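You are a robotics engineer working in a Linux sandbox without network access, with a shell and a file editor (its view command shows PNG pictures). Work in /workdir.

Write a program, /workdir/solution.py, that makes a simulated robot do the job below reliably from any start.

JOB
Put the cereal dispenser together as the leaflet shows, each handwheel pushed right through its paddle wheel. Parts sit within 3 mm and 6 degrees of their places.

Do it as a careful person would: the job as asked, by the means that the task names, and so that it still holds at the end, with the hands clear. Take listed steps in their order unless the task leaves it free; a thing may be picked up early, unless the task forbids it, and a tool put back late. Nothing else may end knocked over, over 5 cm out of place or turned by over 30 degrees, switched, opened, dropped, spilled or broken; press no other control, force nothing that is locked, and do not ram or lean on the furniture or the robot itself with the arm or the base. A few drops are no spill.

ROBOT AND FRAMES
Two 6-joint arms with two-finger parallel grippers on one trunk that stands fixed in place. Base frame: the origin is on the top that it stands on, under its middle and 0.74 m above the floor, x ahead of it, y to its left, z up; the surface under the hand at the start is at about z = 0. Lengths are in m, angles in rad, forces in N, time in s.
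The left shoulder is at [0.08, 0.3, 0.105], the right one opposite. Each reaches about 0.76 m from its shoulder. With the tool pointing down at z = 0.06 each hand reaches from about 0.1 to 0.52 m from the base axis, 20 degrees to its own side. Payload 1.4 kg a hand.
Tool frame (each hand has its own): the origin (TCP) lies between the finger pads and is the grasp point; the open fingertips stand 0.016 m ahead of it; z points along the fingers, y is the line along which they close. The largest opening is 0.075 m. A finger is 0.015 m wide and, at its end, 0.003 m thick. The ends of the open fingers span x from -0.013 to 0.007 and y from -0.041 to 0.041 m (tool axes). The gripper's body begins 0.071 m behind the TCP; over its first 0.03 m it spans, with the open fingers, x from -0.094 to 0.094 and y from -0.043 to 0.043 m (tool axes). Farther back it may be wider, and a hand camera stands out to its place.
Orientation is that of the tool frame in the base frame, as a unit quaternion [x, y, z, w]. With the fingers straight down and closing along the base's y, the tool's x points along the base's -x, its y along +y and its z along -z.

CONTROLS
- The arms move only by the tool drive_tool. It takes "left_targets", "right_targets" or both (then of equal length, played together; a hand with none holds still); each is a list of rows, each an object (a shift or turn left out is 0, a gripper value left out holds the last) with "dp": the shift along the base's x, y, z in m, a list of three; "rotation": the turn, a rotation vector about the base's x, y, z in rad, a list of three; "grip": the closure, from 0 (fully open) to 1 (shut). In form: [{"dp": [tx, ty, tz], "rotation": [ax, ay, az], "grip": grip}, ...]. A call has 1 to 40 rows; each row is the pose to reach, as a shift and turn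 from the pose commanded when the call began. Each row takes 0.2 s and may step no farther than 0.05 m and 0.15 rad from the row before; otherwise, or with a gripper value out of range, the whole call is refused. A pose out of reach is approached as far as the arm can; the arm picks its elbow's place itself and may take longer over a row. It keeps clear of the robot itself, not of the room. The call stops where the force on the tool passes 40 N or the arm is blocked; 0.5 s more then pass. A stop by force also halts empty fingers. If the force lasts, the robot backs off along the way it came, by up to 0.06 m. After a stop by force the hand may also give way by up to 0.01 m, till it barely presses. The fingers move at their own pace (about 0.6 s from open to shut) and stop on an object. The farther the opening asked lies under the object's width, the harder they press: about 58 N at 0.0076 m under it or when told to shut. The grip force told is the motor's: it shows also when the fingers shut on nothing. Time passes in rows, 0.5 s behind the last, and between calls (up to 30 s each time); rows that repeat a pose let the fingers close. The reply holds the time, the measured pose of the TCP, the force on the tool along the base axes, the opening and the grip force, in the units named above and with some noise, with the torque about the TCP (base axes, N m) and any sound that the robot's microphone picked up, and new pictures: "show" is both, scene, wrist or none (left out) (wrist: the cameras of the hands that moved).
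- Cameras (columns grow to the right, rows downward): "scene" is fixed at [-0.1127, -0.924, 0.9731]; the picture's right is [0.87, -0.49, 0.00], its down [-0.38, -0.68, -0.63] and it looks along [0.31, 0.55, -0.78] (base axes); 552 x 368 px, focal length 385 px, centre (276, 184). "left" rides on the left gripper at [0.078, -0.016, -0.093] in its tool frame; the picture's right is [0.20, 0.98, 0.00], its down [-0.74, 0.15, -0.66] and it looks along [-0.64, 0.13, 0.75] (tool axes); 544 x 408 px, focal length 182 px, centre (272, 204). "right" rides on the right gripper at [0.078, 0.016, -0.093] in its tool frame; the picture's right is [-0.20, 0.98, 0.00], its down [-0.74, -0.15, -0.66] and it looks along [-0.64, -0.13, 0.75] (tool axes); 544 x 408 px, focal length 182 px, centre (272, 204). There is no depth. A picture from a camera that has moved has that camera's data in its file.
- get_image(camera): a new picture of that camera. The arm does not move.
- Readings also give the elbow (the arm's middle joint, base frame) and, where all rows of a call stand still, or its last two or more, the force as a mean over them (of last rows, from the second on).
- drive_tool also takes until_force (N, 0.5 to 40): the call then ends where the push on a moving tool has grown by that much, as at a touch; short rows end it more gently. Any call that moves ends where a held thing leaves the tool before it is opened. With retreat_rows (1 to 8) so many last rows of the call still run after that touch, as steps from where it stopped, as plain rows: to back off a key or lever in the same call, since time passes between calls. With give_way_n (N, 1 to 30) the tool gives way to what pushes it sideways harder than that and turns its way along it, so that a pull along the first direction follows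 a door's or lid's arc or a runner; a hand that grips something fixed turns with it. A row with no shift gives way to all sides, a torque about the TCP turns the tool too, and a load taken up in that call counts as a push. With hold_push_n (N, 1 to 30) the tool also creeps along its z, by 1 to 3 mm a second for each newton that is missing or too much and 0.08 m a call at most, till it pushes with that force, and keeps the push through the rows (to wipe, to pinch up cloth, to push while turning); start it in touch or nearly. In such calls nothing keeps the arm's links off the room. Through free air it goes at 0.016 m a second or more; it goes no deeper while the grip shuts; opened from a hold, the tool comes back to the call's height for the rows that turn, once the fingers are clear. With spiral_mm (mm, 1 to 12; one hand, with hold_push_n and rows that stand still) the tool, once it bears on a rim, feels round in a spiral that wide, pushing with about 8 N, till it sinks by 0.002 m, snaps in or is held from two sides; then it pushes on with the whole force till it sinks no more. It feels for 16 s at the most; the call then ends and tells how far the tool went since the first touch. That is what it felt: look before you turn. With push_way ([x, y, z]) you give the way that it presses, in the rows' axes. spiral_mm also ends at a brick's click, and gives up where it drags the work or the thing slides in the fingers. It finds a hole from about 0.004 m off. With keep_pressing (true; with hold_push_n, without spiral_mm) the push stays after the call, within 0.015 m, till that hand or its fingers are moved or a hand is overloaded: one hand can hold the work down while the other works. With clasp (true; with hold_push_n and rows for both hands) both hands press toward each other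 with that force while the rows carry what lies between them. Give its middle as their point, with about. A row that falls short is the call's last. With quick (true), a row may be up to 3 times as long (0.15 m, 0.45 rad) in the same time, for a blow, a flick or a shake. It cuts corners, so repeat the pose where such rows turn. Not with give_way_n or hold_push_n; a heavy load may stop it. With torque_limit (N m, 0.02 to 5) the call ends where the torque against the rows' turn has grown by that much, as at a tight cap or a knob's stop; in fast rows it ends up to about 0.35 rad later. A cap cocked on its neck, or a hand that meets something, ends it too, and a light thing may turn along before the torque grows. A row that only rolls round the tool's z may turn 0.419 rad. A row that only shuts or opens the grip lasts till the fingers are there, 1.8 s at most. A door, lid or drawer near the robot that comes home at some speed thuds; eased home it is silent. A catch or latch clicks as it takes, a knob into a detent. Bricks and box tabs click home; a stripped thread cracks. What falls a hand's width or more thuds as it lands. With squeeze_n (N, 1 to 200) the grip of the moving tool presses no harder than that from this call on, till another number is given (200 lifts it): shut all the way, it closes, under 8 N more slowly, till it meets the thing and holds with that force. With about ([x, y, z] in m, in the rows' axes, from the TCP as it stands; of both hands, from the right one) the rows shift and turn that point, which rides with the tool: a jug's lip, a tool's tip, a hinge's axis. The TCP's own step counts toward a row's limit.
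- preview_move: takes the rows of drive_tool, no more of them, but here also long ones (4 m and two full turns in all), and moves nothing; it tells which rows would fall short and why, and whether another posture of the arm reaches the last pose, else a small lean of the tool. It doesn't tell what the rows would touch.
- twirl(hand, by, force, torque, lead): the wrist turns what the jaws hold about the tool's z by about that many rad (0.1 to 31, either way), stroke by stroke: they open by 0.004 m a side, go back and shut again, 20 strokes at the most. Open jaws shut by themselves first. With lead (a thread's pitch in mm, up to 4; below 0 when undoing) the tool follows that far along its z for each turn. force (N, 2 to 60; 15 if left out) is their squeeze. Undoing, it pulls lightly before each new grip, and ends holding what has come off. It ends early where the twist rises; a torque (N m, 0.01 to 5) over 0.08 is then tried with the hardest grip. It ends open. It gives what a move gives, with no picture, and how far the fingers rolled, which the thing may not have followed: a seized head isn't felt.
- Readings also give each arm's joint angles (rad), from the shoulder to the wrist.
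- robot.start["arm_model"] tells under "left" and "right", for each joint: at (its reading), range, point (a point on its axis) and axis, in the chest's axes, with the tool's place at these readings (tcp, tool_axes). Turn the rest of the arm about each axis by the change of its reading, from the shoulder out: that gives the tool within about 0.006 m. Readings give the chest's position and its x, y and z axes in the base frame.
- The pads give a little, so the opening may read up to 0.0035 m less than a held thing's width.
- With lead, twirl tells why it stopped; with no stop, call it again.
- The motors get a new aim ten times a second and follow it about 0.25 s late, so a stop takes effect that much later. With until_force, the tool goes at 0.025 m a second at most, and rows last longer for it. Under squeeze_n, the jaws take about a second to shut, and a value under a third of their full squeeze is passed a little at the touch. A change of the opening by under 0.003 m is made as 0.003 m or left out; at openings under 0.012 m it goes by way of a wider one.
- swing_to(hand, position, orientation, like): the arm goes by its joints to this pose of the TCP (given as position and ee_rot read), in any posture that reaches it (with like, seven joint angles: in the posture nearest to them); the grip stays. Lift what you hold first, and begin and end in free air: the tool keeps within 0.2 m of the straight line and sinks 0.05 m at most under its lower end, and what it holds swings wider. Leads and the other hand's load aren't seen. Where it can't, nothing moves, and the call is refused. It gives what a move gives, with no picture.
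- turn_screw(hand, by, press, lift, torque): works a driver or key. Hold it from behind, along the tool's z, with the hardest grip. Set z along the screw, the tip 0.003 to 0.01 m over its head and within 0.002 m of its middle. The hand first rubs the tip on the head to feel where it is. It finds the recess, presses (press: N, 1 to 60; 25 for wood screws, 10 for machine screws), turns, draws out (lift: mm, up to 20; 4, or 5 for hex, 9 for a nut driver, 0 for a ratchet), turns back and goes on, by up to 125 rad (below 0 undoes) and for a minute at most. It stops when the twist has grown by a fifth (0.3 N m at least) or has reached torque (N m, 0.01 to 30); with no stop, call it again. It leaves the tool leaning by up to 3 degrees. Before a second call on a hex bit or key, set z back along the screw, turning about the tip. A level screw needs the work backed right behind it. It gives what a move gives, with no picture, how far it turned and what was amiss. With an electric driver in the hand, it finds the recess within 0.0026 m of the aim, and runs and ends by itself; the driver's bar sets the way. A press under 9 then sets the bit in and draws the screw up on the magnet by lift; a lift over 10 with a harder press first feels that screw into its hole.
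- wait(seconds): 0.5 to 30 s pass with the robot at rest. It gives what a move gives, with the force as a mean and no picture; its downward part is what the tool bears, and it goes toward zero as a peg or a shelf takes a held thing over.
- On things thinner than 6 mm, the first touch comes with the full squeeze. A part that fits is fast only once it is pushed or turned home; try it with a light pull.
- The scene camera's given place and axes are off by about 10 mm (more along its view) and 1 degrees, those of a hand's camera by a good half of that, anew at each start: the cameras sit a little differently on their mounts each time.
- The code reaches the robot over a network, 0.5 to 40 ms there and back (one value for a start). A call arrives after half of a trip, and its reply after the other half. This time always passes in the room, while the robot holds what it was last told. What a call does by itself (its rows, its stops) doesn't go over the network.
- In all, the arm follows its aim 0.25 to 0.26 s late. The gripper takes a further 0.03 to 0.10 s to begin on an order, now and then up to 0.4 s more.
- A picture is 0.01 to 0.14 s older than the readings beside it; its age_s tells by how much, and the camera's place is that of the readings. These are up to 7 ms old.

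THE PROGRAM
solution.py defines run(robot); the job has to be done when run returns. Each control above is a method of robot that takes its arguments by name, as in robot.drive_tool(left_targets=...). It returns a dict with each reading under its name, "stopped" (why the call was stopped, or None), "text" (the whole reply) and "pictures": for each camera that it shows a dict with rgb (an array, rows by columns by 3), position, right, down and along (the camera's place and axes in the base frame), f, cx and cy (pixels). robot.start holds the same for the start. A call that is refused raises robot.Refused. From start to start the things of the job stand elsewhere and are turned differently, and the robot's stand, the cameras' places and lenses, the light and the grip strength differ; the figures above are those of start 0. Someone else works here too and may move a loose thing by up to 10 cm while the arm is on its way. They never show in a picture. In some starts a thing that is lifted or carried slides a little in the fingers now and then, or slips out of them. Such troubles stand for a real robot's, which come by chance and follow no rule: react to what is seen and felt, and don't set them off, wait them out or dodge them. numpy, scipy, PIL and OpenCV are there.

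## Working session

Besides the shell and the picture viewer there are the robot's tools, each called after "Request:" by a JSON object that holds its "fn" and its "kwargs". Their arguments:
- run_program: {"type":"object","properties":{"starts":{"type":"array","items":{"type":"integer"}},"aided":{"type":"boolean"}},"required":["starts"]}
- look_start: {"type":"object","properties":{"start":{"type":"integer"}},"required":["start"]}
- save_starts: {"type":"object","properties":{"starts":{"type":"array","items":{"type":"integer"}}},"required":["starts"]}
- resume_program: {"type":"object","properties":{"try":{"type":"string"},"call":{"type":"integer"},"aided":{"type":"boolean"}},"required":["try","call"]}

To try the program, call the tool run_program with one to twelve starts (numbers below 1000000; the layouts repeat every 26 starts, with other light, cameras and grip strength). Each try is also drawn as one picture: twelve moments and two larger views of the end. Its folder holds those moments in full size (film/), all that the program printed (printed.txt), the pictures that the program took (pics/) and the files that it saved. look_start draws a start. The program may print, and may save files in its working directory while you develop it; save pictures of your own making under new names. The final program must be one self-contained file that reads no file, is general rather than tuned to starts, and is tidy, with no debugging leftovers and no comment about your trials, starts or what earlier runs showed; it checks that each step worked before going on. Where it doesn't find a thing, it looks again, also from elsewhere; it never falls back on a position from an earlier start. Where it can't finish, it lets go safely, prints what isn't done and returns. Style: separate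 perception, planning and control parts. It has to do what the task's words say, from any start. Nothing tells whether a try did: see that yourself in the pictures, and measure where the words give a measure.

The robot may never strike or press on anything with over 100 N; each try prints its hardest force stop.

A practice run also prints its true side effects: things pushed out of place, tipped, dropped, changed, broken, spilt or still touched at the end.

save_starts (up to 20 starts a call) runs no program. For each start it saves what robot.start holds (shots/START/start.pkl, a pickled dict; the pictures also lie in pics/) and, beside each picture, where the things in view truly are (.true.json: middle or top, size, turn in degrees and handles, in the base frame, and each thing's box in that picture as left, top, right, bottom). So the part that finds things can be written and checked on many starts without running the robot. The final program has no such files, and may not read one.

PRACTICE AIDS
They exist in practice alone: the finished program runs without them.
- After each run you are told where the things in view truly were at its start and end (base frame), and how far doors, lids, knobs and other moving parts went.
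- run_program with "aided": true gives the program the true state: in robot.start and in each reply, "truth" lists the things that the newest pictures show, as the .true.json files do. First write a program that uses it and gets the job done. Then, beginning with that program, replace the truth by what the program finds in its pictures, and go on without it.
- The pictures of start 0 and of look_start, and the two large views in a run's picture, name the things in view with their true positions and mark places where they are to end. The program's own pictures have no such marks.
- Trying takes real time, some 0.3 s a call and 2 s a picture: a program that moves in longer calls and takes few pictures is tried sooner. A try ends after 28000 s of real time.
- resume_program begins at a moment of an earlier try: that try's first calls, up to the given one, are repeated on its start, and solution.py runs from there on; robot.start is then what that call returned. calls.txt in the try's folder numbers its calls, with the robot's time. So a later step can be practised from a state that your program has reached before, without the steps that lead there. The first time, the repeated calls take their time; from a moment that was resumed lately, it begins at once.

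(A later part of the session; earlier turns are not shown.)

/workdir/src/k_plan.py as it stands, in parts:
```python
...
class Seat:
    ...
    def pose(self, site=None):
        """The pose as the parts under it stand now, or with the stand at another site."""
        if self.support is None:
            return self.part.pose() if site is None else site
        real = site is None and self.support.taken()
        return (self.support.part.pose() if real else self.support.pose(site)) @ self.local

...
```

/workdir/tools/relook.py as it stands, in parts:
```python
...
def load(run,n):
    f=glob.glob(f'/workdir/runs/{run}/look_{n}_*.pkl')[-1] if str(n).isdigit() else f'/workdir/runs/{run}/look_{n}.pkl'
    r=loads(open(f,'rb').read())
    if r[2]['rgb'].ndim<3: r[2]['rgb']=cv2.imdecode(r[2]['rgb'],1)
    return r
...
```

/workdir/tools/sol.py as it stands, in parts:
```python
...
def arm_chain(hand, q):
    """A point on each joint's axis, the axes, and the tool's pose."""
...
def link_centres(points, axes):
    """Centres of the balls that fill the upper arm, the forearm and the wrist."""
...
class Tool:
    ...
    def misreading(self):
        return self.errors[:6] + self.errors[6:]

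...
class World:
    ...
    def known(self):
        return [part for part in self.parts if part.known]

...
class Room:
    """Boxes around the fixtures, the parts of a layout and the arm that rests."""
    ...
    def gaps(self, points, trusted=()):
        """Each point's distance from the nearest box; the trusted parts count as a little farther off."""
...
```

View /workdir/view/a.png

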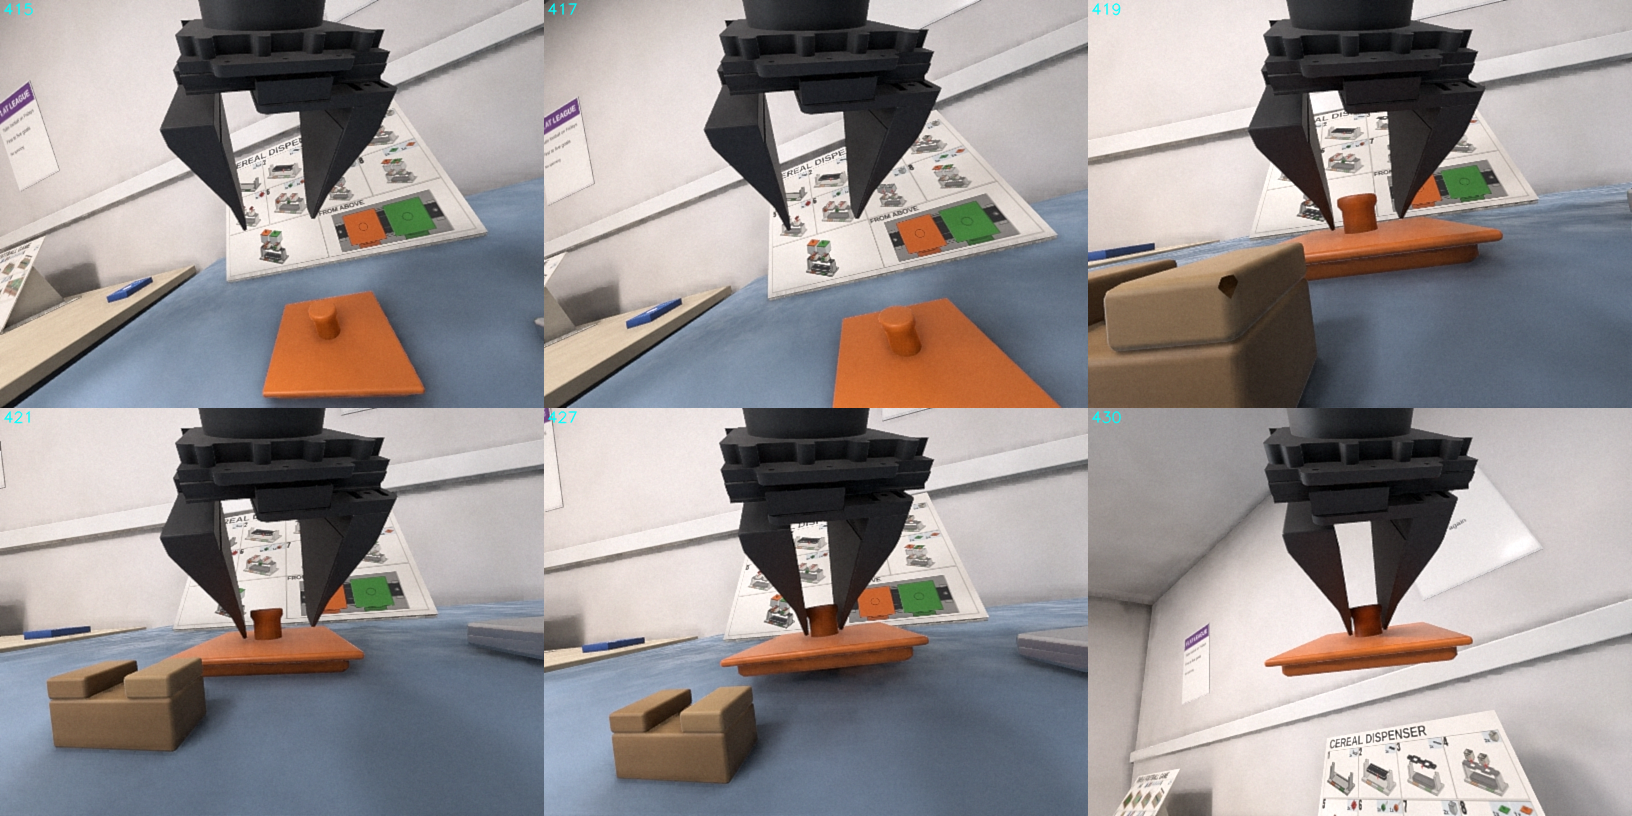

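```bash
cd /workdir; export OMP_NUM_THREADS=1 OPENBLAS_NUM_THREADS=1; cat > /tmp/t.py <<'E'
exec(open('/workdir/tools/relook.py').read().split("if __name__")[0])
for n in (411,413,415,417,419,421,427,429,430,432):
    W,cam,pic,watched,T=load('100_start443',n)
    print(n,cam,[{k:v for k,v in t.items() if k not in('box',)} for t in T if 'hopper' in t.get('name','')])
E
python3 /tmp/t.py | cut -c1-600; sed -n '507,530p' runs/100_start443/log.txt | cut -c1-200; cat src/j_room.py
```

```text
411 right [{'name': 'cereal hopper', 'centre': [0.266, -0.07, 0.231], 'size': [0.095, 0.095, 0.13], 'yaw': -82.0, 'tilt': 0, 'foot_top_z': [0.166, 0.296]}, {'name': 'cereal hopper', 'centre': [0.281, -0.188, 0.231], 'size': [0.095, 0.095, 0.13], 'yaw': -172.0, 'tilt': 0, 'foot_top_z': [0.166, 0.296]}, {'name': 'green hopper lid', 'centre': [0.403, -0.465, 0.016], 'size': [0.097, 0.097, 0.032], 'yaw': -101.0, 'tilt': 0, 'foot_top_z': [0.0, 0.032]}]
413 right [{'name': 'cereal hopper', 'centre': [0.266, -0.07, 0.231], 'size': [0.095, 0.095, 0.13], 'yaw': -82.0, 'tilt': 0, 'foot_top_z': [0.166, 0.296]}, {'name': 'orange hopper lid', 'centre': [0.33, 0.142, 0.016], 'size': [0.097, 0.097, 0.032], 'yaw': -90.0, 'tilt': 0, 'foot_top_z': [0.0, 0.032]}, {'name': 'cereal hopper', 'centre': [0.281, -0.188, 0.231], 'size': [0.095, 0.095, 0.13], 'yaw': -172.0, 'tilt': 0, 'foot_top_z': [0.166, 0.296]}, {'name': 'green hopper lid', 'centre': [0.403, -0.465, 0.016], 'size': [0.097, 0.097, 0.032], 'yaw': -101.0, 'tilt': 0, 'foot_top_z': [0.0, 0.032]}]
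415 right [{'name': 'cereal hopper', 'centre': [0.266, -0.07, 0.231], 'size': [0.095, 0.095, 0.13], 'yaw': -82.0, 'tilt': 0, 'foot_top_z': [0.166, 0.296]}, {'name': 'orange hopper lid', 'centre': [0.33, 0.142, 0.016], 'size': [0.097, 0.097, 0.032], 'yaw': -90.0, 'tilt': 0, 'foot_top_z': [0.0, 0.032]}, {'name': 'cereal hopper', 'centre': [0.281, -0.188, 0.231], 'size': [0.095, 0.095, 0.13], 'yaw': -172.0, 'tilt': 0, 'foot_top_z': [0.166, 0.296]}, {'name': 'green hopper lid', 'centre': [0.403, -0.465, 0.016], 'size': [0.097, 0.097, 0.032], 'yaw': -101.0, 'tilt': 0, 'foot_top_z': [0.0, 0.032]}]
417 right [{'name': 'cereal hopper', 'centre': [0.266, -0.062, 0.235], 'size': [0.095, 0.095, 0.13], 'yaw': -82.0, 'tilt': 10, 'foot_top_z': [0.162, 0.307]}, {'name': 'orange hopper lid', 'centre': [0.33, 0.142, 0.016], 'size': [0.097, 0.097, 0.032], 'yaw': -90.0, 'tilt': 0, 'foot_top_z': [0.0, 0.032]}, {'name': 'cereal hopper', 'centre': [0.281, -0.188, 0.231], 'size': [0.095, 0.095, 0.13], 'yaw': -172.0, 'tilt': 0, 'foot_top_z': [0.165, 0.296]}, {'name': 'green hopper lid', 'centre': [0.403, -0.465, 0.016], 'size': [0.097, 0.097, 0.032], 'yaw': -101.0, 'tilt': 0, 'foot_top_z': [0.0, 0.032]}]
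419 right [{'name': 'cereal hopper', 'centre': [0.28, -0.074, 0.223], 'size': [0.095, 0.095, 0.13], 'yaw': -82.0, 'tilt': 82, 'foot_top_z': [0.167, 0.279]}, {'name': 'orange hopper lid', 'centre': [0.33, 0.142, 0.016], 'size': [0.097, 0.097, 0.032], 'yaw': -90.0, 'tilt': 0, 'foot_top_z': [0.0, 0.032]}, {'name': 'cereal hopper', 'centre': [0.283, -0.189, 0.231], 'size': [0.095, 0.095, 0.13], 'yaw': -173.0, 'tilt': 0, 'foot_top_z': [0.166, 0.296]}, {'name': 'green hopper lid', 'centre': [0.403, -0.465, 0.016], 'size': [0.097, 0.097, 0.032], 'yaw': -101.0, 'tilt': 0, 'foot_top_z': [0.0, 0.032]}]
421 right [{'name': 'cereal hopper', 'centre': [0.28, -0.073, 0.223], 'size': [0.095, 0.095, 0.13], 'yaw': -83.0, 'tilt': 83, 'foot_top_z': [0.168, 0.278]}, {'name': 'orange hopper lid', 'centre': [0.327, 0.135, 0.016], 'size': [0.097, 0.097, 0.032], 'yaw': -89.0, 'tilt': 0, 'foot_top_z': [0.0, 0.032]}, {'name': 'cereal hopper', 'centre': [0.283, -0.189, 0.231], 'size': [0.095, 0.095, 0.13], 'yaw': -173.0, 'tilt': 0, 'foot_top_z': [0.166, 0.296]}, {'name': 'green hopper lid', 'centre': [0.403, -0.465, 0.016], 'size': [0.097, 0.097, 0.032], 'yaw': -101.0, 'tilt': 0, 'foot_top_z': [0.0, 0.032]}]
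427 right [{'name': 'cereal hopper', 'centre': [0.278, -0.071, 0.223], 'size': [0.095, 0.095, 0.13], 'yaw': -82.0, 'tilt': 87, 'foot_top_z': [0.172, 0.275]}, {'name': 'orange hopper lid', 'centre': [0.325, 0.127, 0.028], 'size': [0.097, 0.097, 0.032], 'yaw': -88.0, 'tilt': 2, 'foot_top_z': [0.01, 0.047]}, {'name': 'cereal hopper', 'centre': [0.283, -0.189, 0.231], 'size': [0.095, 0.095, 0.13], 'yaw': -173.0, 'tilt': 0, 'foot_top_z': [0.166, 0.296]}, {'name': 'green hopper lid', 'centre': [0.403, -0.465, 0.016], 'size': [0.097, 0.097, 0.032], 'yaw': -101.0, 'tilt': 0, 'foot_top_z': [0.0, 0.032]
429 scene [{'name': 'cereal hopper', 'centre': [0.278, -0.071, 0.223], 'size': [0.095, 0.095, 0.13], 'yaw': -82.0, 'tilt': 87, 'foot_top_z': [0.172, 0.275]}, {'name': 'orange hopper lid', 'centre': [0.3, -0.023, 0.418], 'size': [0.097, 0.097, 0.032], 'yaw': -72.0, 'tilt': 21, 'foot_top_z': [0.379, 0.457]}, {'name': 'cereal hopper', 'centre': [0.283, -0.189, 0.231], 'size': [0.095, 0.095, 0.13], 'yaw': -173.0, 'tilt': 0, 'foot_top_z': [0.166, 0.296]}, {'name': 'green hopper lid', 'centre': [0.403, -0.465, 0.016], 'size': [0.097, 0.097, 0.032], 'yaw': -101.0, 'tilt': 0, 'foot_top_z': [0.0, 0.032
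430 right [{'name': 'cereal hopper', 'centre': [0.278, -0.071, 0.223], 'size': [0.095, 0.095, 0.13], 'yaw': -82.0, 'tilt': 87, 'foot_top_z': [0.172, 0.275]}, {'name': 'orange hopper lid', 'centre': [0.3, -0.023, 0.417], 'size': [0.097, 0.097, 0.032], 'yaw': -72.0, 'tilt': 21, 'foot_top_z': [0.378, 0.457]}, {'name': 'cereal hopper', 'centre': [0.283, -0.189, 0.231], 'size': [0.095, 0.095, 0.13], 'yaw': -173.0, 'tilt': 0, 'foot_top_z': [0.166, 0.296]}, {'name': 'green hopper lid', 'centre': [0.403, -0.465, 0.016], 'size': [0.097, 0.097, 0.032], 'yaw': -101.0, 'tilt': 0, 'foot_top_z': [0.0, 0.032
432 right [{'name': 'cereal hopper', 'centre': [0.278, -0.071, 0.223], 'size': [0.095, 0.095, 0.13], 'yaw': -82.0, 'tilt': 87, 'foot_top_z': [0.172, 0.275]}, {'name': 'orange hopper lid', 'centre': [0.265, -0.083, 0.334], 'size': [0.097, 0.097, 0.032], 'yaw': -82.0, 'tilt': 1, 'foot_top_z': [0.317, 0.352]}, {'name': 'cereal hopper', 'centre': [0.283, -0.189, 0.231], 'size': [0.095, 0.095, 0.13], 'yaw': -173.0, 'tilt': 0, 'foot_top_z': [0.166, 0.296]}, {'name': 'green hopper lid', 'centre': [0.403, -0.465, 0.016], 'size': [0.097, 0.097, 0.032], 'yaw': -101.0, 'tilt': 0, 'foot_top_z': [0.0, 0.03
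413   890   DONE hopper [-0.4 -0.2 -0.2  0.  -0.1 -0.6] T [ 60.4  -1.4 231. ] yaw -90 tilt 0 z [0.166, 0.296] bel [-0.  0.  0.] st [0.274, -0.128]
413   890 CHECKPOINT 
413   890 MOVE orange lid right 3.2 seat [ 67.  36.  87.  19. 126.  38.] [ 57. -11.  78.  67. 114.  22.] plan 1s
415   898  look right  orli 0.55/300
417   901  look right  orli 0.72/177
418   907   glide err [ 20.5  -1.6 -26.8] [-0.3 -1.6 -2.8] F [-0.3, 3.5, 5.6]
419   907  look right  orli 0.39/403
420   913   glide err [ -2.7 -14.5 -24.5] [-4.3  1.9 -0. ] F [-1.5, -3.5, 2.0]
421   913  look right  orli 0.46/303
422   918   glide err [ -8.1 -13.  -24.5] [-4.5  2.7  0.8] F [0.3, 0.2, 0.3]
423   924   glide err [-0.9 -1.5 -1.3] [-0.7  0.3  0.5] F [0.2, 0.6, 0.2]
424   927   glide err [-1.  -1.  -1.4] [-0.2  0.3  0.2] F [0.3, -1.1, -0.7]
425   928   grip 0 -> 22.7
426   931   glide err [ -2.5  -3.7 -12.5] [-1.8  0.9  0.1] F [0.9, 1.6, -1.4]
427   931  look right  orli 0.47/285
429   937  look scene 
430   937  look right  orli 0.46/286
432   939  look right  !st 0.00/0 orli 0.46/286 !ho 0.23/270
434   944   glide err [ 0.3 -0.9 -2.3] [-0.5  0.3  0. ] F [-0.7, 0.2, -1.0]
434   944    misfit@10 1.2 -2.1 [ 1.1  0.  -2.4 -0.3 -0.4  0. ]
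435   947   glide err [ 0.2  0.3 -1.5] [-0.3  0.1  0.2] F [1.1, 0.5, -0.7]
435   947    misfit@11 0.5 -1.3 [-0.2  0.2 -1.5 -0.1 -0.3  0.2]
436   947  look right  orli 0.39/248
436   947    misfit@11 1.9 -3.3 [ 0.8 -0.7 -3.9 -0.1 -1.2  0.7]


# ======================================================================================
# Planning: keeping clear of the room
# ======================================================================================

FIXTURES = [(at(0, 0, 55), (48, 48, 55)), (at(-45, 0, 250), (45, 30, 150)),
            (at(60, 300, 10), (36, 100, 10)), (at(60, -300, 10), (36, 100, 10)),
            (at(470, 100, 0, rot_y(25 * DEG)) @ at(50, 0, 150), (50, 350, 150))]
FAR_ENOUGH, FINGER_TRUST, TREMOR_ROOM, OVERHEAD = 0.06, 6 * MM, 3 * MM, 0.165
FOOT_CENTRE, FOOT_HALF = np.array([0.067, 0.3, 0]), np.array([0.029, 0.109, 0.062])
OWN_RADII = np.r_[0.047, LINK_RADII[:5] - 4 * MM]
LEVERS = np.array([0.5, 0.5, 0.4, 0.3, 0.25, 0.15])


class Room:
    """Boxes around the fixtures, the parts of a layout and the arm that rests."""

    def __init__(self, layout, extras, fixed=True):
        boxes = [(pose, np.array(half) * MM, None) for pose, half in FIXTURES * fixed + extras]
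        boxes += [(pose @ frame(centre), half, part) for part, pose in layout.items() for centre, half in part.kind.shape.boxes]
        poses, self.halves, self.owners = (np.array(column) for column in zip(*boxes))
        self.centres, self.axes = poses[:, :3, 3], poses[:, :3, :3]
        self.reach = (np.abs(self.axes) @ self.halves[..., None])[..., 0] + FAR_ENOUGH

    def gaps(self, points, trusted=()):
        """Each point's distance from the nearest box; the trusted parts count as a little farther off."""
        flat = points.reshape(-1, 3)
        near = np.all((self.centres + self.reach > flat.min(0)) & (self.centres - self.reach < flat.max(0)), 1)
        axes = self.axes[near].transpose(2, 0, 1)
        local = axes.astype(np.float32) @ flat.T.astype(np.float32) - np.sum(axes * self.centres[near], 2, np.float32)[..., None]
        outside = np.maximum(np.abs(local) - self.halves[near].T[..., None].astype(np.float32), 0)
        distances = np.sqrt(np.sum(outside * outside, 0))
        distances[[owner in trusted for owner in self.owners[near]]] += FINGER_TRUST
        return distances.min(0, initial=1.0).reshape(points.shape[:-1])

    def floor_gaps(self, points, below=0.14, cell=4 * MM):
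        """Each point's distance, as seen from above, from the boxes that begin below that height."""
        free = np.ones(np.ceil((TABLE_HIGH - TABLE_LOW) / cell).astype(int)[::-1], np.uint8)
        signs = np.stack(np.meshgrid(*3 * [(-1, 1)]), -1).reshape(-1, 3)
        for centre, axes, half in zip(self.centres, self.axes, self.halves):
            corners = centre + signs * half @ axes.T
            if corners[:, 2].min() < below:
                cv2.fillConvexPoly(free, cv2.convexHull(np.round((corners[:, :2] - TABLE_LOW) / cell).astype(np.int32)), 0)
        gaps = cv2.distanceTransform(np.pad(free[1:-1, 1:-1], 1), cv2.DIST_L2, 5) * cell
        cells = np.clip(np.round((points[..., :2] - TABLE_LOW) / cell).astype(int), 0, np.array(free.shape[::-1]) - 1)
        return gaps[cells[..., 1], cells[..., 0]]


class Body:
    """An arm in a room, with its opening and the points of what it carries, in the tool's axes."""

    def __init__(self, tool, room, opening, load=np.zeros((0, 3))):
        self.hand, self.spare, self.room, self.laden = tool.hand, tool.spare, room, len(load) > 0
        self.misreading = tool.misreading()
        self.balls = np.concatenate([gripper_balls(tool.hand, opening), np.c_[load, np.full(len(load), 2 * MM)]])

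    def own_gaps(self, q):
        """The gaps from the hand to the arm's own shoulder and links, and to both arms' feet; the robot goes by its readings for these."""
        points, axes, tool = arm_chain(self.hand, q - self.misreading)
        hand, own = carry(tool, self.balls[:, :3]), np.concatenate([points[:, 1:2], link_centres(points, axes)[:, :5]], 1)
        foot = norm(np.maximum(np.abs(np.where([0, 1, 0], np.abs(hand), hand) - FOOT_CENTRE) - FOOT_HALF, 0))
        return np.minimum((norm(hand[:, :, None] - own[:, None]) - OWN_RADII).min(2), foot) - self.balls[:, 3] - TREMOR_ROOM

    def clearance(self, q, trusted=None):
        """The least gap to the room and to the arm itself. Fingers may come near the trusted parts and the table."""
        points, axes, tool = arm_chain(self.hand, q)
        hand, radii = carry(tool, self.balls[:, :3]), self.balls[:, 3]
        fingers, rest = hand[:, :FINGER_COUNT], hand[:, FINGER_COUNT:]
        credit = 0.0 if trusted is None else FINGER_TRUST
        gaps = [np.minimum(self.room.gaps(fingers, trusted or ()), fingers[..., 2] + credit) - radii[:FINGER_COUNT],
                np.minimum(self.room.gaps(rest), rest[..., 2]) - radii[FINGER_COUNT:],
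                self.room.gaps(link_centres(points, axes)) - LINK_RADII, self.own_gaps(q)]
        return np.minimum(np.concatenate(gaps, 1).min(1), FAR_ENOUGH)


def posture(hand, azimuth, radius, height, pitch):
    """Joint angles that put the tool that far from the shoulder's axis and over the table, leaning outward."""
    pose = frame(arm_root(hand) * [1, 1, 0], rot_z(azimuth)) @ frame(np.stack([radius, 0 * radius, height], -1), rot_y(-pitch) @ FINGERS_DOWN)
    return joints_for(hand, pose)


def arm_boxes(hand, q):
    """Boxes, as (pose, half sizes in millimetres), around an arm; the robot wants much room at its links."""
    points, axes, tool = arm_chain(hand, q)
    boxes = [(frame(centre), 3 * [radius / MM + 45 - 15 * (k < 3)]) for k, (centre, radius) in enumerate(zip(link_centres(points, axes), LINK_RADII))]
    return boxes + [(frame(arm_root(hand) - 0.03 * UP), (48, 48, 78)), (tool @ at(6, 0, -115), (103, 50, 50)),
                    (tool @ at(-30, 0, -26), (45, 50, 42))]


def between(start, end, spacing):
    shares = np.linspace(0, 1, int(np.abs(end - start) @ LEVERS / spacing) + 2)
    return start + shares[:, None] * (end - start)


def dense(path, spacing):
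    return np.concatenate([between(a, b, spacing)[:-1] for a, b in zip(path, path[1:])] + [path[-1:]])


class Route:
    """Finds a way between two postures. An empty hand keeps over the height of all loose things where it can."""

    def __init__(self, body, start, goal):
        self.body, self.ends, self.climb = body, np.array([start, goal]), 0.0
        self.end_gaps, self.end_tools = body.clearance(self.ends), tool_pose(body.hand, self.ends)

    def lay_nodes(self, random):
        """Postures near each end, and travelling postures in between."""
        body, tools = self.body, self.end_tools
        nearby = [shifted(tool, height * way) for tool in tools for way in (UP, -tool[:3, 2])
                  for height in (0.015, 0.03, 0.05, 0.08, 0.11)]
        for tool in tools:
            sizes = random.uniform(0.1, 1, (130, 1))
            shifts = sizes * (0.13 * UP + 0.05 * random.normal(size=(130, 3)))
            twists = Rotation.from_rotvec(sizes * 0.25 * random.normal(size=(130, 3))).as_matrix()
            nearby += list(frame(tool[:3, 3] + shifts, twists @ tool[:3, :3]))
        radius, height, pitch = np.meshgrid(np.arange(0.13, 0.42, 0.07), np.arange(0.07, 0.45, 0.06), np.arange(0, 61, 20) * DEG)
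        levels = posture(body.hand, 0.0, radius.ravel(), height.ravel(), pitch.ravel())
        bends = random.uniform(0.1, 1, (100, 1, 1)) * 0.25 * random.normal(size=(100, 2, 6))
        nodes = [np.concatenate([joints_for(body.hand, np.array(nearby)), *(self.ends + bends)])]
        groups = [-1 - np.arange(len(nodes[0]))]
        for heading in self.ends[:, 0]:
            for roll in self.ends[:, 5]:
                nodes.append(np.c_[np.full(len(levels), heading), levels[:, 1:5], np.full(len(levels), roll)])
                groups.append(np.arange(len(levels)))
        usable = body.spare(np.concatenate(nodes)) > 0.07
        self.nodes, self.groups = np.concatenate(nodes)[usable], np.concatenate(groups)[usable]

    def slack(self, q, margin):
        """The clearance beyond the margin, which shrinks toward the two ends."""
        travel = np.abs(q[:, None] - self.ends) @ LEVERS
        gaps = self.body.clearance(q) - np.minimum((self.end_gaps - 3 * MM + 0.06 * travel).min(1), margin)
        places, ends = tool_pose(self.body.hand, q)[:, :3, 3], self.end_tools[:, :3, 3]
        lowest = (ends[:, 2] - 0.05 + self.climb * norm(places[:, None, :2] - ends[:, :2])).min(1)
        return np.minimum(gaps, places[:, 2] - np.minimum(lowest, OVERHEAD))

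    def is_straight(self, margin):
        return self.passable(*self.ends, margin)

    def passable(self, a, b, margin):
        q = between(a, b, 0.015)
        return all(len(part) == 0 or self.slack(part, margin).min() >= 0 for part in (q[2::4], q))

    def search(self, margin, patience=120):
        clear = self.slack(self.nodes, margin) >= 0
        nodes, groups = np.concatenate([self.ends, self.nodes[clear]]), np.r_[-1000, -1001, self.groups[clear]]
        places = tool_pose(self.body.hand, nodes)[:, :3, 3]
        lengths = norm((nodes[:, None] - nodes) * LEVERS) + norm(places[:, None] - places)
        linked = (np.argsort(np.argsort(lengths, 1), 1) < 12) | (groups[:, None] == groups)
        lengths, checked = (lengths + 0.01) * (linked | linked.T), set()
        for _ in range(patience):
            before = dijkstra(csr_matrix(lengths), indices=1, return_predecessors=True)[1]
            if before[0] < 0:
                break
            path = [0]
            while path[-1] != 1:
                path.append(before[path[-1]])
            failed = [(a, b) for a, b in zip(path, path[1:])
                      if (a, b) not in checked and not self.passable(nodes[a], nodes[b], margin)]
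            if not failed:
                return self.shortened(list(nodes[path]), margin)
            checked.update(zip(path, path[1:]))
            for a, b in failed:
                lengths[a, b] = lengths[b, a] = 0
        return None

    def shortened(self, path, margin):
        for k in range(len(path) - 2):
            for skip in range(len(path) - 1, k + 1, -1):
                if self.passable(path[k], path[skip], margin):
                    del path[k + 1:skip]
                    break

    def find(self, rounds=4):
        """The way with the widest margin, or None. Each further round lays other nodes and asks for a little less."""
        random = np.random.default_rng(0)
        for least in np.linspace(0.006, 0.003, rounds):
            self.lay_nodes(random)
            for self.climb, margin in ((1.4, 0.028), (0.0, 0.028), (0.0, 0.018), (0.0, 0.01), (0.0, least))[self.body.laden:]:
                path = self.ends if self.is_straight(margin) else self.search(margin)
                if path is not None:
                    return path
        return None
```

```bash
cd /workdir; export OMP_NUM_THREADS=1 OPENBLAS_NUM_THREADS=1; cat src/c_arm.py; cat tools/cp.py | head -20; grep -n "moves.pkl" -r tools/*.py | head
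```

```text
# ======================================================================================
# The arms' geometry
# ======================================================================================

SIDES = {"right": 1, "left": -1}
LOWER = np.array([-2.583, -1.535, 0.035, -1.535, 0.035, -2.059])
UPPER = np.array([3.019, 2.059, 3.054, 1.535, 3.106, 2.059])
UPPER_ARM, FOREARM, WRIST_DROP = 0.264, np.array([0.245, 0.0, 0.06]), 0.074
WRIST_TO_TOOL = np.array([-0.044, 0.0, -0.1662])
FINGERS_DOWN = np.diag([-1.0, 1.0, -1.0])
WIDEST = 0.075

FINGER_BALLS = np.array([  # x, distance outside the pad, z, radius
    (3.5, 1.5, 13.5, 2.5), (-3, 1.5, 13.5, 2.5), (-9, 2, 8, 3), (3, 2.5, 3, 3.5), (-16, 3, -2, 4),
    (1, 4.5, -12, 5.5), (-25, 4.5, -12, 5.5), (-2, 8, -29, 9), (-21, 8, -29, 9), (-40, 8, -31, 9),
    (-6, 12, -54, 13), (-32, 12, -54, 13), (-58, 12, -56, 13), (-82, 12, -67, 13)]) * MM
BODY_BALLS = np.array(  # x, y toward the camera's side, z, radius
    [(x, y, -84, 16) for x in (-8, -44, -80) for y in (-33, 0, 33)]
    + [(-44, 0, -115, 33), (-44, 0, -145, 33), (5, 5, -121, 11), (32, 9, -116, 11), (58, 13, -110, 11),
       (87, 17, -103, 22)]) * MM
LINK_RADII = np.array([38, 36, 36, 44, 36, 34, 34, 34, 38, 40, 36]) * MM
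FINGER_COUNT = 2 * len(FINGER_BALLS)


def arm_root(hand):
    return np.array([0.06, -0.3 * SIDES[hand], 0.105])


def arm_chain(hand, q):
    """A point on each joint's axis, the axes, and the tool's pose."""
    s, q = SIDES[hand], np.moveaxis(q, -1, 0)
    turn = rot_z(s * q[0])
    shoulder = arm_root(hand) + 0.02 * turn[..., 0]
    elbow = shoulder + UPPER_ARM * (turn @ rot_y(q[1]))[..., 2]
    wrist = elbow + turn @ rot_y(q[1] + q[2] - np.pi / 2) @ FOREARM
    pitched = turn @ rot_y(q[1] + q[2] + q[3] - np.pi)
    knuckle = wrist - WRIST_DROP * pitched[..., 2]
    rolled = pitched @ rot_x(-s * (q[4] - np.pi / 2)) @ rot_z(-s * q[5])
    points = np.stack([shoulder - 0.02 * turn[..., 0], shoulder, elbow, wrist, knuckle, knuckle], -2)
    axes = np.stack([s * turn[..., 2]] + 3 * [turn[..., 1]] + [-s * pitched[..., 0], -s * rolled[..., 2]], -2)
    return points, axes, frame(knuckle + rolled @ WRIST_TO_TOOL, rolled @ FINGERS_DOWN)


def tool_pose(hand, q):
    return arm_chain(hand, q)[2]


def jacobian(hand, q, pose):
    """The twist of a pose that rides on the tool, in its own axes, for a turn of each joint."""
    points, axes, _ = arm_chain(hand, q)
    return np.r_[(np.cross(axes, pose[:3, 3] - points) @ pose[:3, :3]).T, (axes @ pose[:3, :3]).T]


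def joints_for(hand, pose):
    """Joint angles for a tool pose, with the elbow up; the elbow is straight beyond the arm's length."""
    s, rolled = SIDES[hand], pose[..., :3, :3] @ FINGERS_DOWN
    x, y, z = np.moveaxis(pose[..., :3, 3] - rolled @ WRIST_TO_TOOL - arm_root(hand), -1, 0)
    heading = np.arctan2(y, x)
    local = rot_z(-heading) @ rolled
    lean = np.arcsin(np.clip(-local[..., 1, 2], -1, 1))
    pitch, roll = np.arctan2(local[..., 0, 2], local[..., 2, 2]), np.arctan2(local[..., 1, 0], local[..., 1, 1])
    out, up = np.hypot(x, y) - 0.02 + WRIST_DROP * np.sin(pitch), z + WRIST_DROP * np.cos(pitch)
    forearm = norm(FOREARM)
    cosine = np.clip((out ** 2 + up ** 2 - UPPER_ARM ** 2 - forearm ** 2) / (2 * UPPER_ARM * forearm), -1, 1)
    bend = np.arccos(cosine)
    shoulder = np.arctan2(out, up) - np.arctan2(forearm * np.sin(bend), UPPER_ARM + forearm * cosine)
    elbow = bend + np.arctan2(FOREARM[2], FOREARM[0])
    return np.stack([s * heading, shoulder, elbow, pitch + np.pi - shoulder - elbow, np.pi / 2 - s * lean, -s * roll], -1)


def joint_room(q):
    """How far the joints are from their stops, the elbow from being straight and the wrist from locking."""
    stops = np.minimum(q - LOWER, UPPER - q).min(-1)
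    forearm = q[..., 1] + q[..., 2]
    knuckle = (0.02 + UPPER_ARM * np.sin(q[..., 1]) + FOREARM[0] * np.sin(forearm) - FOREARM[2] * np.cos(forearm)
               + WRIST_DROP * np.sin(forearm + q[..., 3]))
    return np.min([stops, (q[..., 2] - 0.72) / 2, (1.2 - np.abs(q[..., 4] - np.pi / 2)) / 2, 3.5 * (knuckle - 0.04)], 0)


def gripper_balls(hand, opening):
    """Balls (x, y, z, radius) that fill the fingers, then the gripper's body and camera."""
    finger = FINGER_BALLS + [0, opening / 2, 0, 0]
    return np.concatenate([finger, finger * [1, -1, 1, 1], BODY_BALLS * [1, SIDES[hand], 1, 1]])


def link_centres(points, axes):
    """Centres of the balls that fill the upper arm, the forearm and the wrist."""
    shoulder, elbow, wrist, knuckle = (points[..., k, :] for k in (1, 2, 3, 4))
    across = unit(np.cross(wrist - elbow, axes[..., 2, :]))
    crook = elbow + 0.23 * (wrist - elbow) + 0.055 * across
    ahead = np.cross(axes[..., 3, :], unit(wrist - knuckle))
    centres = [shoulder + share * (elbow - shoulder) for share in (0.3, 0.53, 0.76, 1.0)]
    centres += [crook + share * (wrist - crook) for share in (0.0, 0.25, 0.5, 0.75, 1.0)]
    return np.stack(centres + [knuckle, knuckle + 0.06 * ahead], -2)


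def arm_balls(hand, q, opening):
    points, axes, tool = arm_chain(hand, q)
    gripper = gripper_balls(hand, opening)
    centres = np.concatenate([carry(tool, gripper[:, :3]), link_centres(points, axes)], -2)
    return centres, np.r_[gripper[:, 3], LINK_RADII]
exec(open('/workdir/tools/dev.py').read())
def cp(run,n):
    job=loads(open(min(glob.glob(f'/workdir/runs/{run}*/cp_{n}.pkl'),key=len),'rb').read()); return job,job.world,job.planner
tools/dev.py:17:                with open('moves.pkl','ab') as o: pickle.dump((s.n,kw,{a:b for a,b in r.items() if a not in('pictures','truth')}),o)
tools/devs.py:5:        with open(glob.glob(f'/workdir/runs/{run}*/moves.pkl')[0],'rb') as f:
tools/kick_exp.py:3:    f=open('/workdir/runs/086_start383/moves.pkl','rb')
tools/mv.py:4:f=open(glob.glob('/workdir/runs/%s*/moves.pkl'%sys.argv[1])[0],'rb')
tools/mvs.py:2:f=open(min(glob.glob('/workdir/runs/%s*'%sys.argv[1]),key=len)+'/moves.pkl','rb')
```

```bash
cd /workdir; cat src/m_control.py
```

```text
# ======================================================================================
# Control: moving an arm and its fingers
# ======================================================================================

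TREMOR = np.array([1.3, 1.0, -1.0, 1.0, 1.0, 1.0])
ROW_SHIFT, ROW_TURN, MOST_ROWS, STOP_GAP, LIGHTENING = 0.048, 0.145, 40, 1.2 * DEG, 3.0


class Trouble(Exception):
    """Something did not work as planned; the gravity tells how much that speaks against trying it the same way again."""

    gravity = 1.8


class Change(Trouble):
    """A thing has moved or slipped, so the plan no longer holds."""

    gravity = 0.6


class Cramped(Trouble):
    """A row came too near the robot itself, or a joint's stop."""


class DeadEnd(Exception):
    """The job cannot be finished."""


def dead_bands(q):
    """How far each joint's aim has to lead before it moves; shoulder and elbow stick more as they bear more."""
    upper = UPPER_ARM * np.sin(q[..., 1])
    fore = (rot_y(q[..., 1] + q[..., 2] - np.pi / 2) @ FOREARM)[..., 0]
    bands = np.zeros(q.shape) + [0.4, 0.45, 0.75, 1.42, 1.0, 0.78]
    bands[..., 1] += np.abs(4.5 * upper + 3.0 * fore + 0.1)
    bands[..., 2] += np.abs(2.1 * fore)
    return bands * DEG


def paced(q, durations):
    """Resamples postures so that each step lasts one row; the durations of the given steps are in rows."""
    clock = np.r_[0, np.cumsum(durations + 1e-9)]
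    ticks = np.linspace(0, clock[-1], int(np.ceil(clock[-1])) + 1)[1:]
    return np.stack([np.interp(ticks, clock, joint) for joint in q.T], 1)


class Arm:
    """Drives one arm to true poses. Its aim is the posture last commanded, as the motors read it."""

    def __init__(self, robot, world, hand):
        self.robot, self.world, self.hand, self.tool = robot, world, hand, world.tools[hand]
        self.aim, self.reply, self.vigour = self.tool.q.copy(), robot.start, np.ones(6)

    def send(self, rows, grip=None):
        base, poses = tool_pose(self.hand, self.aim), tool_pose(self.hand, rows)
        targets = [{"dp": (pose[:3, 3] - base[:3, 3]).tolist(), "rotation": rot_log(pose[:3, :3] @ base[:3, :3].T).tolist()}
                   for pose in poses]
        if grip is not None:
            targets[0]["grip"] = float(np.clip(1 - grip / WIDEST, 0, 1))
        try:
            self.reply = self.robot.drive_tool(**{self.hand + "_targets": targets})
        except self.robot.Refused as refusal:
            raise Trouble(f"a move was refused: {refusal}") from refusal
        self.world.note(self.reply)
        self.aim = self.tool.q.copy()
        if "thud" in self.reply["text"]:
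            self.world.hear_fall()
        if self.reply["stopped"]:
            raise Trouble(f"the {self.hand} arm {self.reply['stopped']}")
        if "short by" in self.reply["text"]:
            raise Cramped(f"the {self.hand} arm does not reach there")
        self.aim = rows[-1].copy()

    def readings_for(self, pose):
        """The joints' readings for a true pose. Where a joint is at its stop, the tool leans rather than leave its place."""
        q, error = joints_for(self.hand, pose) - self.tool.misreading(), self.tool.misreading()
        free = (q > LOWER + STOP_GAP) & (q < UPPER - STOP_GAP)
        q = np.clip(q, LOWER + STOP_GAP, UPPER - STOP_GAP)
        for _ in range(0 if free.all() else 4):
            reached, weights = tool_pose(self.hand, q + error), 1 / spread(1, 3)
            slopes = jacobian(self.hand, q + error, reached)[:, free] * weights[:, None]
            q[free] += np.linalg.lstsq(slopes, offset(reached, pose) * weights, rcond=1e-3)[0]
        return q

    def drive(self, rows, grip=None):
        """Runs through postures, as the motors read them, with more rows where a step is too long."""
        steps, rows = [], np.clip(rows, LOWER + STOP_GAP, UPPER - STOP_GAP)
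        for a, b in zip([self.aim, *rows], rows):
            poses = tool_pose(self.hand, np.array([a, b]))
            count = int(max(apart(*poses) / ROW_SHIFT, angle_between(*poses) / ROW_TURN)) + 1
            steps += list(np.linspace(a, b, count + 1)[1:])
        for chunk in np.array_split(np.array(steps), (len(steps) - 1) // MOST_ROWS + 1):
            self.send(chunk, grip)

    def trembling(self, rows, tail, strength=1.0):
        """Adds the small to and fro that frees the joints from their friction, dying away over the tail."""
        sizes = strength * np.r_[np.full(len(rows), 1.65), np.linspace(1.95, 1.05, tail), 0]
        rows = np.concatenate([rows, np.repeat(rows[-1:], tail + 1, 0)])
        return rows + (sizes * (-1) ** np.arange(len(rows)))[:, None] * TREMOR * self.vigour * dead_bands(rows)

    def learn_from_rest(self):
        """In free air and after a tremor the arm should rest where it is aimed; a joint that stuck needs more vigour."""
        errors = self.tool.q - self.aim
        self.vigour = np.clip(self.vigour + 0.15 * ramp(np.abs(errors), 0.25 * DEG, 0.5 * DEG) - 0.03, 0.95, 1.35)
        self.aim += errors * (0.6 + 0.35 * ramp(np.abs(errors), 1 * DEG, 2.5 * DEG))

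    def travel(self, path, body, grip=None, settle=False):
        """Follows true postures, slower where little room is left and toward the ends; it backs out of too tight a place."""
        q = dense(path, 0.006)
        poses = tool_pose(self.hand, q)
        turns_by = angle_between(poses[1:], poses[:-1])
        strides = np.maximum(apart(poses[1:], poses[:-1]), 0.2 * turns_by)
        gone = np.cumsum(strides)
        speeds = np.minimum(np.clip(0.8 * body.clearance(q[1:]), 0.011, 0.04), 0.01 + 0.6 * np.minimum(gone, gone[-1] - gone))
        rows = paced(q, np.maximum(strides / speeds, np.maximum(turns_by, np.abs(np.diff(q, axis=0)).max(1)) / 0.125))
        lead = 0.8 * dead_bands(rows) * np.tanh(np.diff(rows, axis=0, prepend=q[:1]) / 0.006)
        rows = rows - self.tool.misreading()
        try:
            self.drive(np.concatenate([rows + lead, self.trembling(rows[-1:], 7) if settle else rows[-1:] + lead[-1:]]), grip)
        except Cramped:
            self.drive(rows[np.argmin(norm(rows - self.tool.q))::-1][:5])
            raise
        self.aim = np.clip(self.aim, self.tool.q - 3 * DEG, self.tool.q + 3 * DEG)
        if settle:
            self.learn_from_rest()

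    def glide(self, targets, step=4 * MM, tail=8, free=True):
        """Moves the tool straight through true poses, freed from friction."""
        poses = [self.tool.pose()]
        for target in targets:
            start = poses[-1]
            count = int(max(apart(start, target), 0.12 * angle_between(start, target)) / step) + 1
            poses += [blend(start, target, share) for share in np.linspace(0, 1, count + 1)[1:]]
        rows = np.array([self.readings_for(pose) for pose in poses[1:]])
        lead = 0.2 * dead_bands(rows) * np.tanh(np.diff(rows, axis=0, prepend=self.tool.q[None]) / 0.006)
        lead[-1] = 0
        try:
            self.drive(self.trembling(rows + lead, tail))
        except Cramped:
            self.drive(self.trembling(rows[np.argmin(norm(rows - self.aim)):], tail, 0.45))
        if free:
            if apart(self.tool.pose(), poses[-1]) > 6 * MM and norm(self.reply[self.hand + "_contact_force"]) > 12:
                raise Trouble(f"the {self.hand} hand has met something")
            self.learn_from_rest()

    def sweep(self, poses):
        """Leads the tool through true poses that lie close together, one for each row."""
        self.drive(self.trembling(joints_for(self.hand, poses) - self.tool.misreading(), 2))

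    def haul(self, path):
        """Moves the tool along true poses against a drag, aiming ahead by what the soft joints give, and lifting a little."""
        lead, rise, k = np.zeros(6), 0.0, 0
        for _ in range(len(path) + 18):
            self.drive(np.linspace(self.aim, self.readings_for(shifted(path[k], rise * UP)) + lead, 4)[1:])
            force, behind = self.reply[self.hand + "_contact_force"], apart(self.tool.pose(), path[k])
            lead = np.clip(lead + 0.8 * (self.readings_for(path[k]) - self.tool.q), -30 * DEG, 30 * DEG)
            rise += 0.6 * MM * (force[2] + LIGHTENING)
            if (k == len(path) - 1 and behind < 5 * MM) or norm(force) > 30:
                break
            k = min(k + (behind < 0.012), len(path) - 1)

    def relax(self):
        count = int(np.abs(self.aim - self.tool.q).max() / (3 * DEG)) + 1
        self.drive(np.linspace(self.aim, self.tool.q, count + 1)[1:])

    def grip(self, opening):
        self.send(self.aim[None], opening)
```

```bash
cd /workdir; export OMP_NUM_THREADS=1 OPENBLAS_NUM_THREADS=1; cat > /tmp/t.py <<'E'
exec(open('/workdir/tools/relook.py').read().split("if __name__")[0])
np.set_printoptions(linewidth=200,precision=1,suppress=True)
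for n in (415,417,419,421,427):
    W,cam,pic,watched,T=load('100_start443',n)
    t=W.tools['right']
    q=t.q+t.misreading()
    print(n,'q',q/DEG,'mis',t.misreading()/DEG,'tool',t.pose()[:3,3]*1000)
    points,axes,tool=arm_chain('right',q)
    c=link_centres(points,axes)
    for p in W.known():
        if p.name in('hopper','chute','bridge','stand') or 'handw' in p.name:
            R=Room({p:p.pose()},[],False)
            g=(R.gaps(c)-LINK_RADII)*1000
            if g.min()<40: print('   ',p.name,p.pose()[:3,3]*1000,g)
    if n==417: print(c*1000); print(points*1000)
E
python3 /tmp/t.py | cut -c1-260; grep -n "hopper" src/d_parts.py; grep -n "def \|^class " src/k_plan.py
```

```text
415 q [ 67.3  23.1  86.5  25.8 116.9  37.4] mis [ 1.2  0.2 -1.  -3.8 -1.8  0.8] tool [306.  154.4 130.7]
    hopper [278.8 -61.3 166.1] [173.4 153.7 133.4 114.1 111.5  82.5  51.7  29.2  37.1  73.9 114.7]
417 q [ 68.8  28.7  84.3  19.4 124.7  36.8] mis [ 1.3  0.3 -0.9 -3.7 -1.7  0.6] tool [322.6 175.9 117.9]
    hopper [278.8 -61.3 166.1] [168.4 144.4 121.1  97.1  94.7  65.1  35.   30.9  55.5 100.4 139. ]
[[  81.  -245.9  174.5]
 [  91.5 -218.7  227.7]
 [ 102.  -191.5  281. ]
 [ 113.  -163.1  336.6]
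 [ 136.9 -101.5  381.5]
 [ 153.5  -58.9  360.2]
 [ 170.   -16.2  338.8]
 [ 186.5   26.4  317.4]
 [ 203.    69.   296.1]
 [ 222.8  120.   246.2]
 [ 237.4  157.7  290.5]]
[[  60.  -300.   105. ]
 [  67.2 -281.4  105. ]
 [ 113.  -163.1  336.6]
 [ 203.    69.   296.1]
 [ 222.8  120.   246.2]
 [ 222.8  120.   246.2]]
419 q [ 65.6  39.2  84.5  19.  128.1  38.3] mis [ 1.3  0.2 -0.9 -3.7 -1.8  0.7] tool [352.8 150.2  26.6]
    hopper [278.8 -61.3 166.1] [157.3 123.8  93.5  60.5  41.5   9.    6.7  37.1  67.1 105.7 145.9]
421 q [ 66.9  36.7  85.5  25.4 125.7  37.9] mis [ 1.2  0.3 -0.9 -3.7 -1.9  0.8] tool [328.7 137.7  28.9]
    hopper [278.8 -61.3 166.1] [160.1 129.1 100.7  69.8  54.9  22.6   9.7  35.2  66.2  99.3 144.2]
427 q [ 67.2  33.7  88.6  22.2 124.8  36.8] mis [ 1.2  0.2 -0.8 -3.6 -1.9  0.9] tool [324.3 139.6  40.1]
    hopper [278.8 -61.3 166.1] [162.8 134.3 107.5  78.6  65.2  32.6   9.6  27.9  57.8  92.6 137.3]
191:def hopper_kind():
10:class Place:
13:    def __init__(self, pose, way=LIFT, supports=()):
17:class Hold:
20:    def __init__(self, hand, grasp, place, tool, back, cost):
24:def reaches(world, hand, kind, place, grasps, taking):
41:def holds(world, hand, part, place, room, grasps, taking):
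80:class Seat:
89:    def __init__(self, part, support, local, way, depth, feels=GENTLY, snug=3.0, slack=4.0, lead=0.0):
97:    def taken(self):
100:    def upset(self):
104:    def pose(self, site=None):
111:    def direction(self):
114:    def pose_at(self, gap):
117:    def stages(self):
122:    def across(self, radii, angles):
126:    def next_aim(self):
133:    def spiral(self, middle, inner, outer):
140:    def off_centre(self):
144:    def misfit(self, gap):
152:    def fault(self):
160:    def place(self, site=None):
167:def touching(hand, seat, tools):
175:def leaflet_seats(world):
177:    def twins(name):
180:    def coloured(name):
195:class Move:
198:    def __init__(self, part, take, put, seat=None, onward=None):
213:def other(hand):
217:def present_body(world, hand, opening=0.0):
225:class Planner:
226:    def __init__(self, world):
231:    def open_seats(self):
234:    def room(self, layout, hand):
237:    def holds(self, part, place, layout, taking, grasps=None):
242:    def source(self, part, layout):
252:    def present_hold(self, part):
258:    def as_held(self, move):
264:    def pushes(self, seat):
280:    def nudges(self, seat, lengthwise):
297:    def direct(self, part, goal, layout, seat=None):
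307:    def layout_before(self, seat, layout, site=None):
313:    def spots(self, part, layout, keep_free):
331:    def keep_free(self, part):
337:    def rough_costs(self, part, poses, partners, taking):
348:    def set_aside(self, seat, layout, keep_free=()):
378:    def lay_down(self, part):
387:    def site_cost(self, site, takers, bound=np.inf):
397:    def in_the_way(self, site, layout):
403:    def choose_site(self, layout):
417:    def shift_stand(self, layout):
437:    def bare(self, part):
442:    def hinders(self, other, move):
450:    def make_way(self, wanted):
460:    def will_be_blocked(self, seat, layout):
468:    def moves(self):
492:    def has_routes(self, move):
504:    def next_move(self):
512:def showing(world, hand, poses, points):
520:def lookouts(world, points, weights, visited):
```

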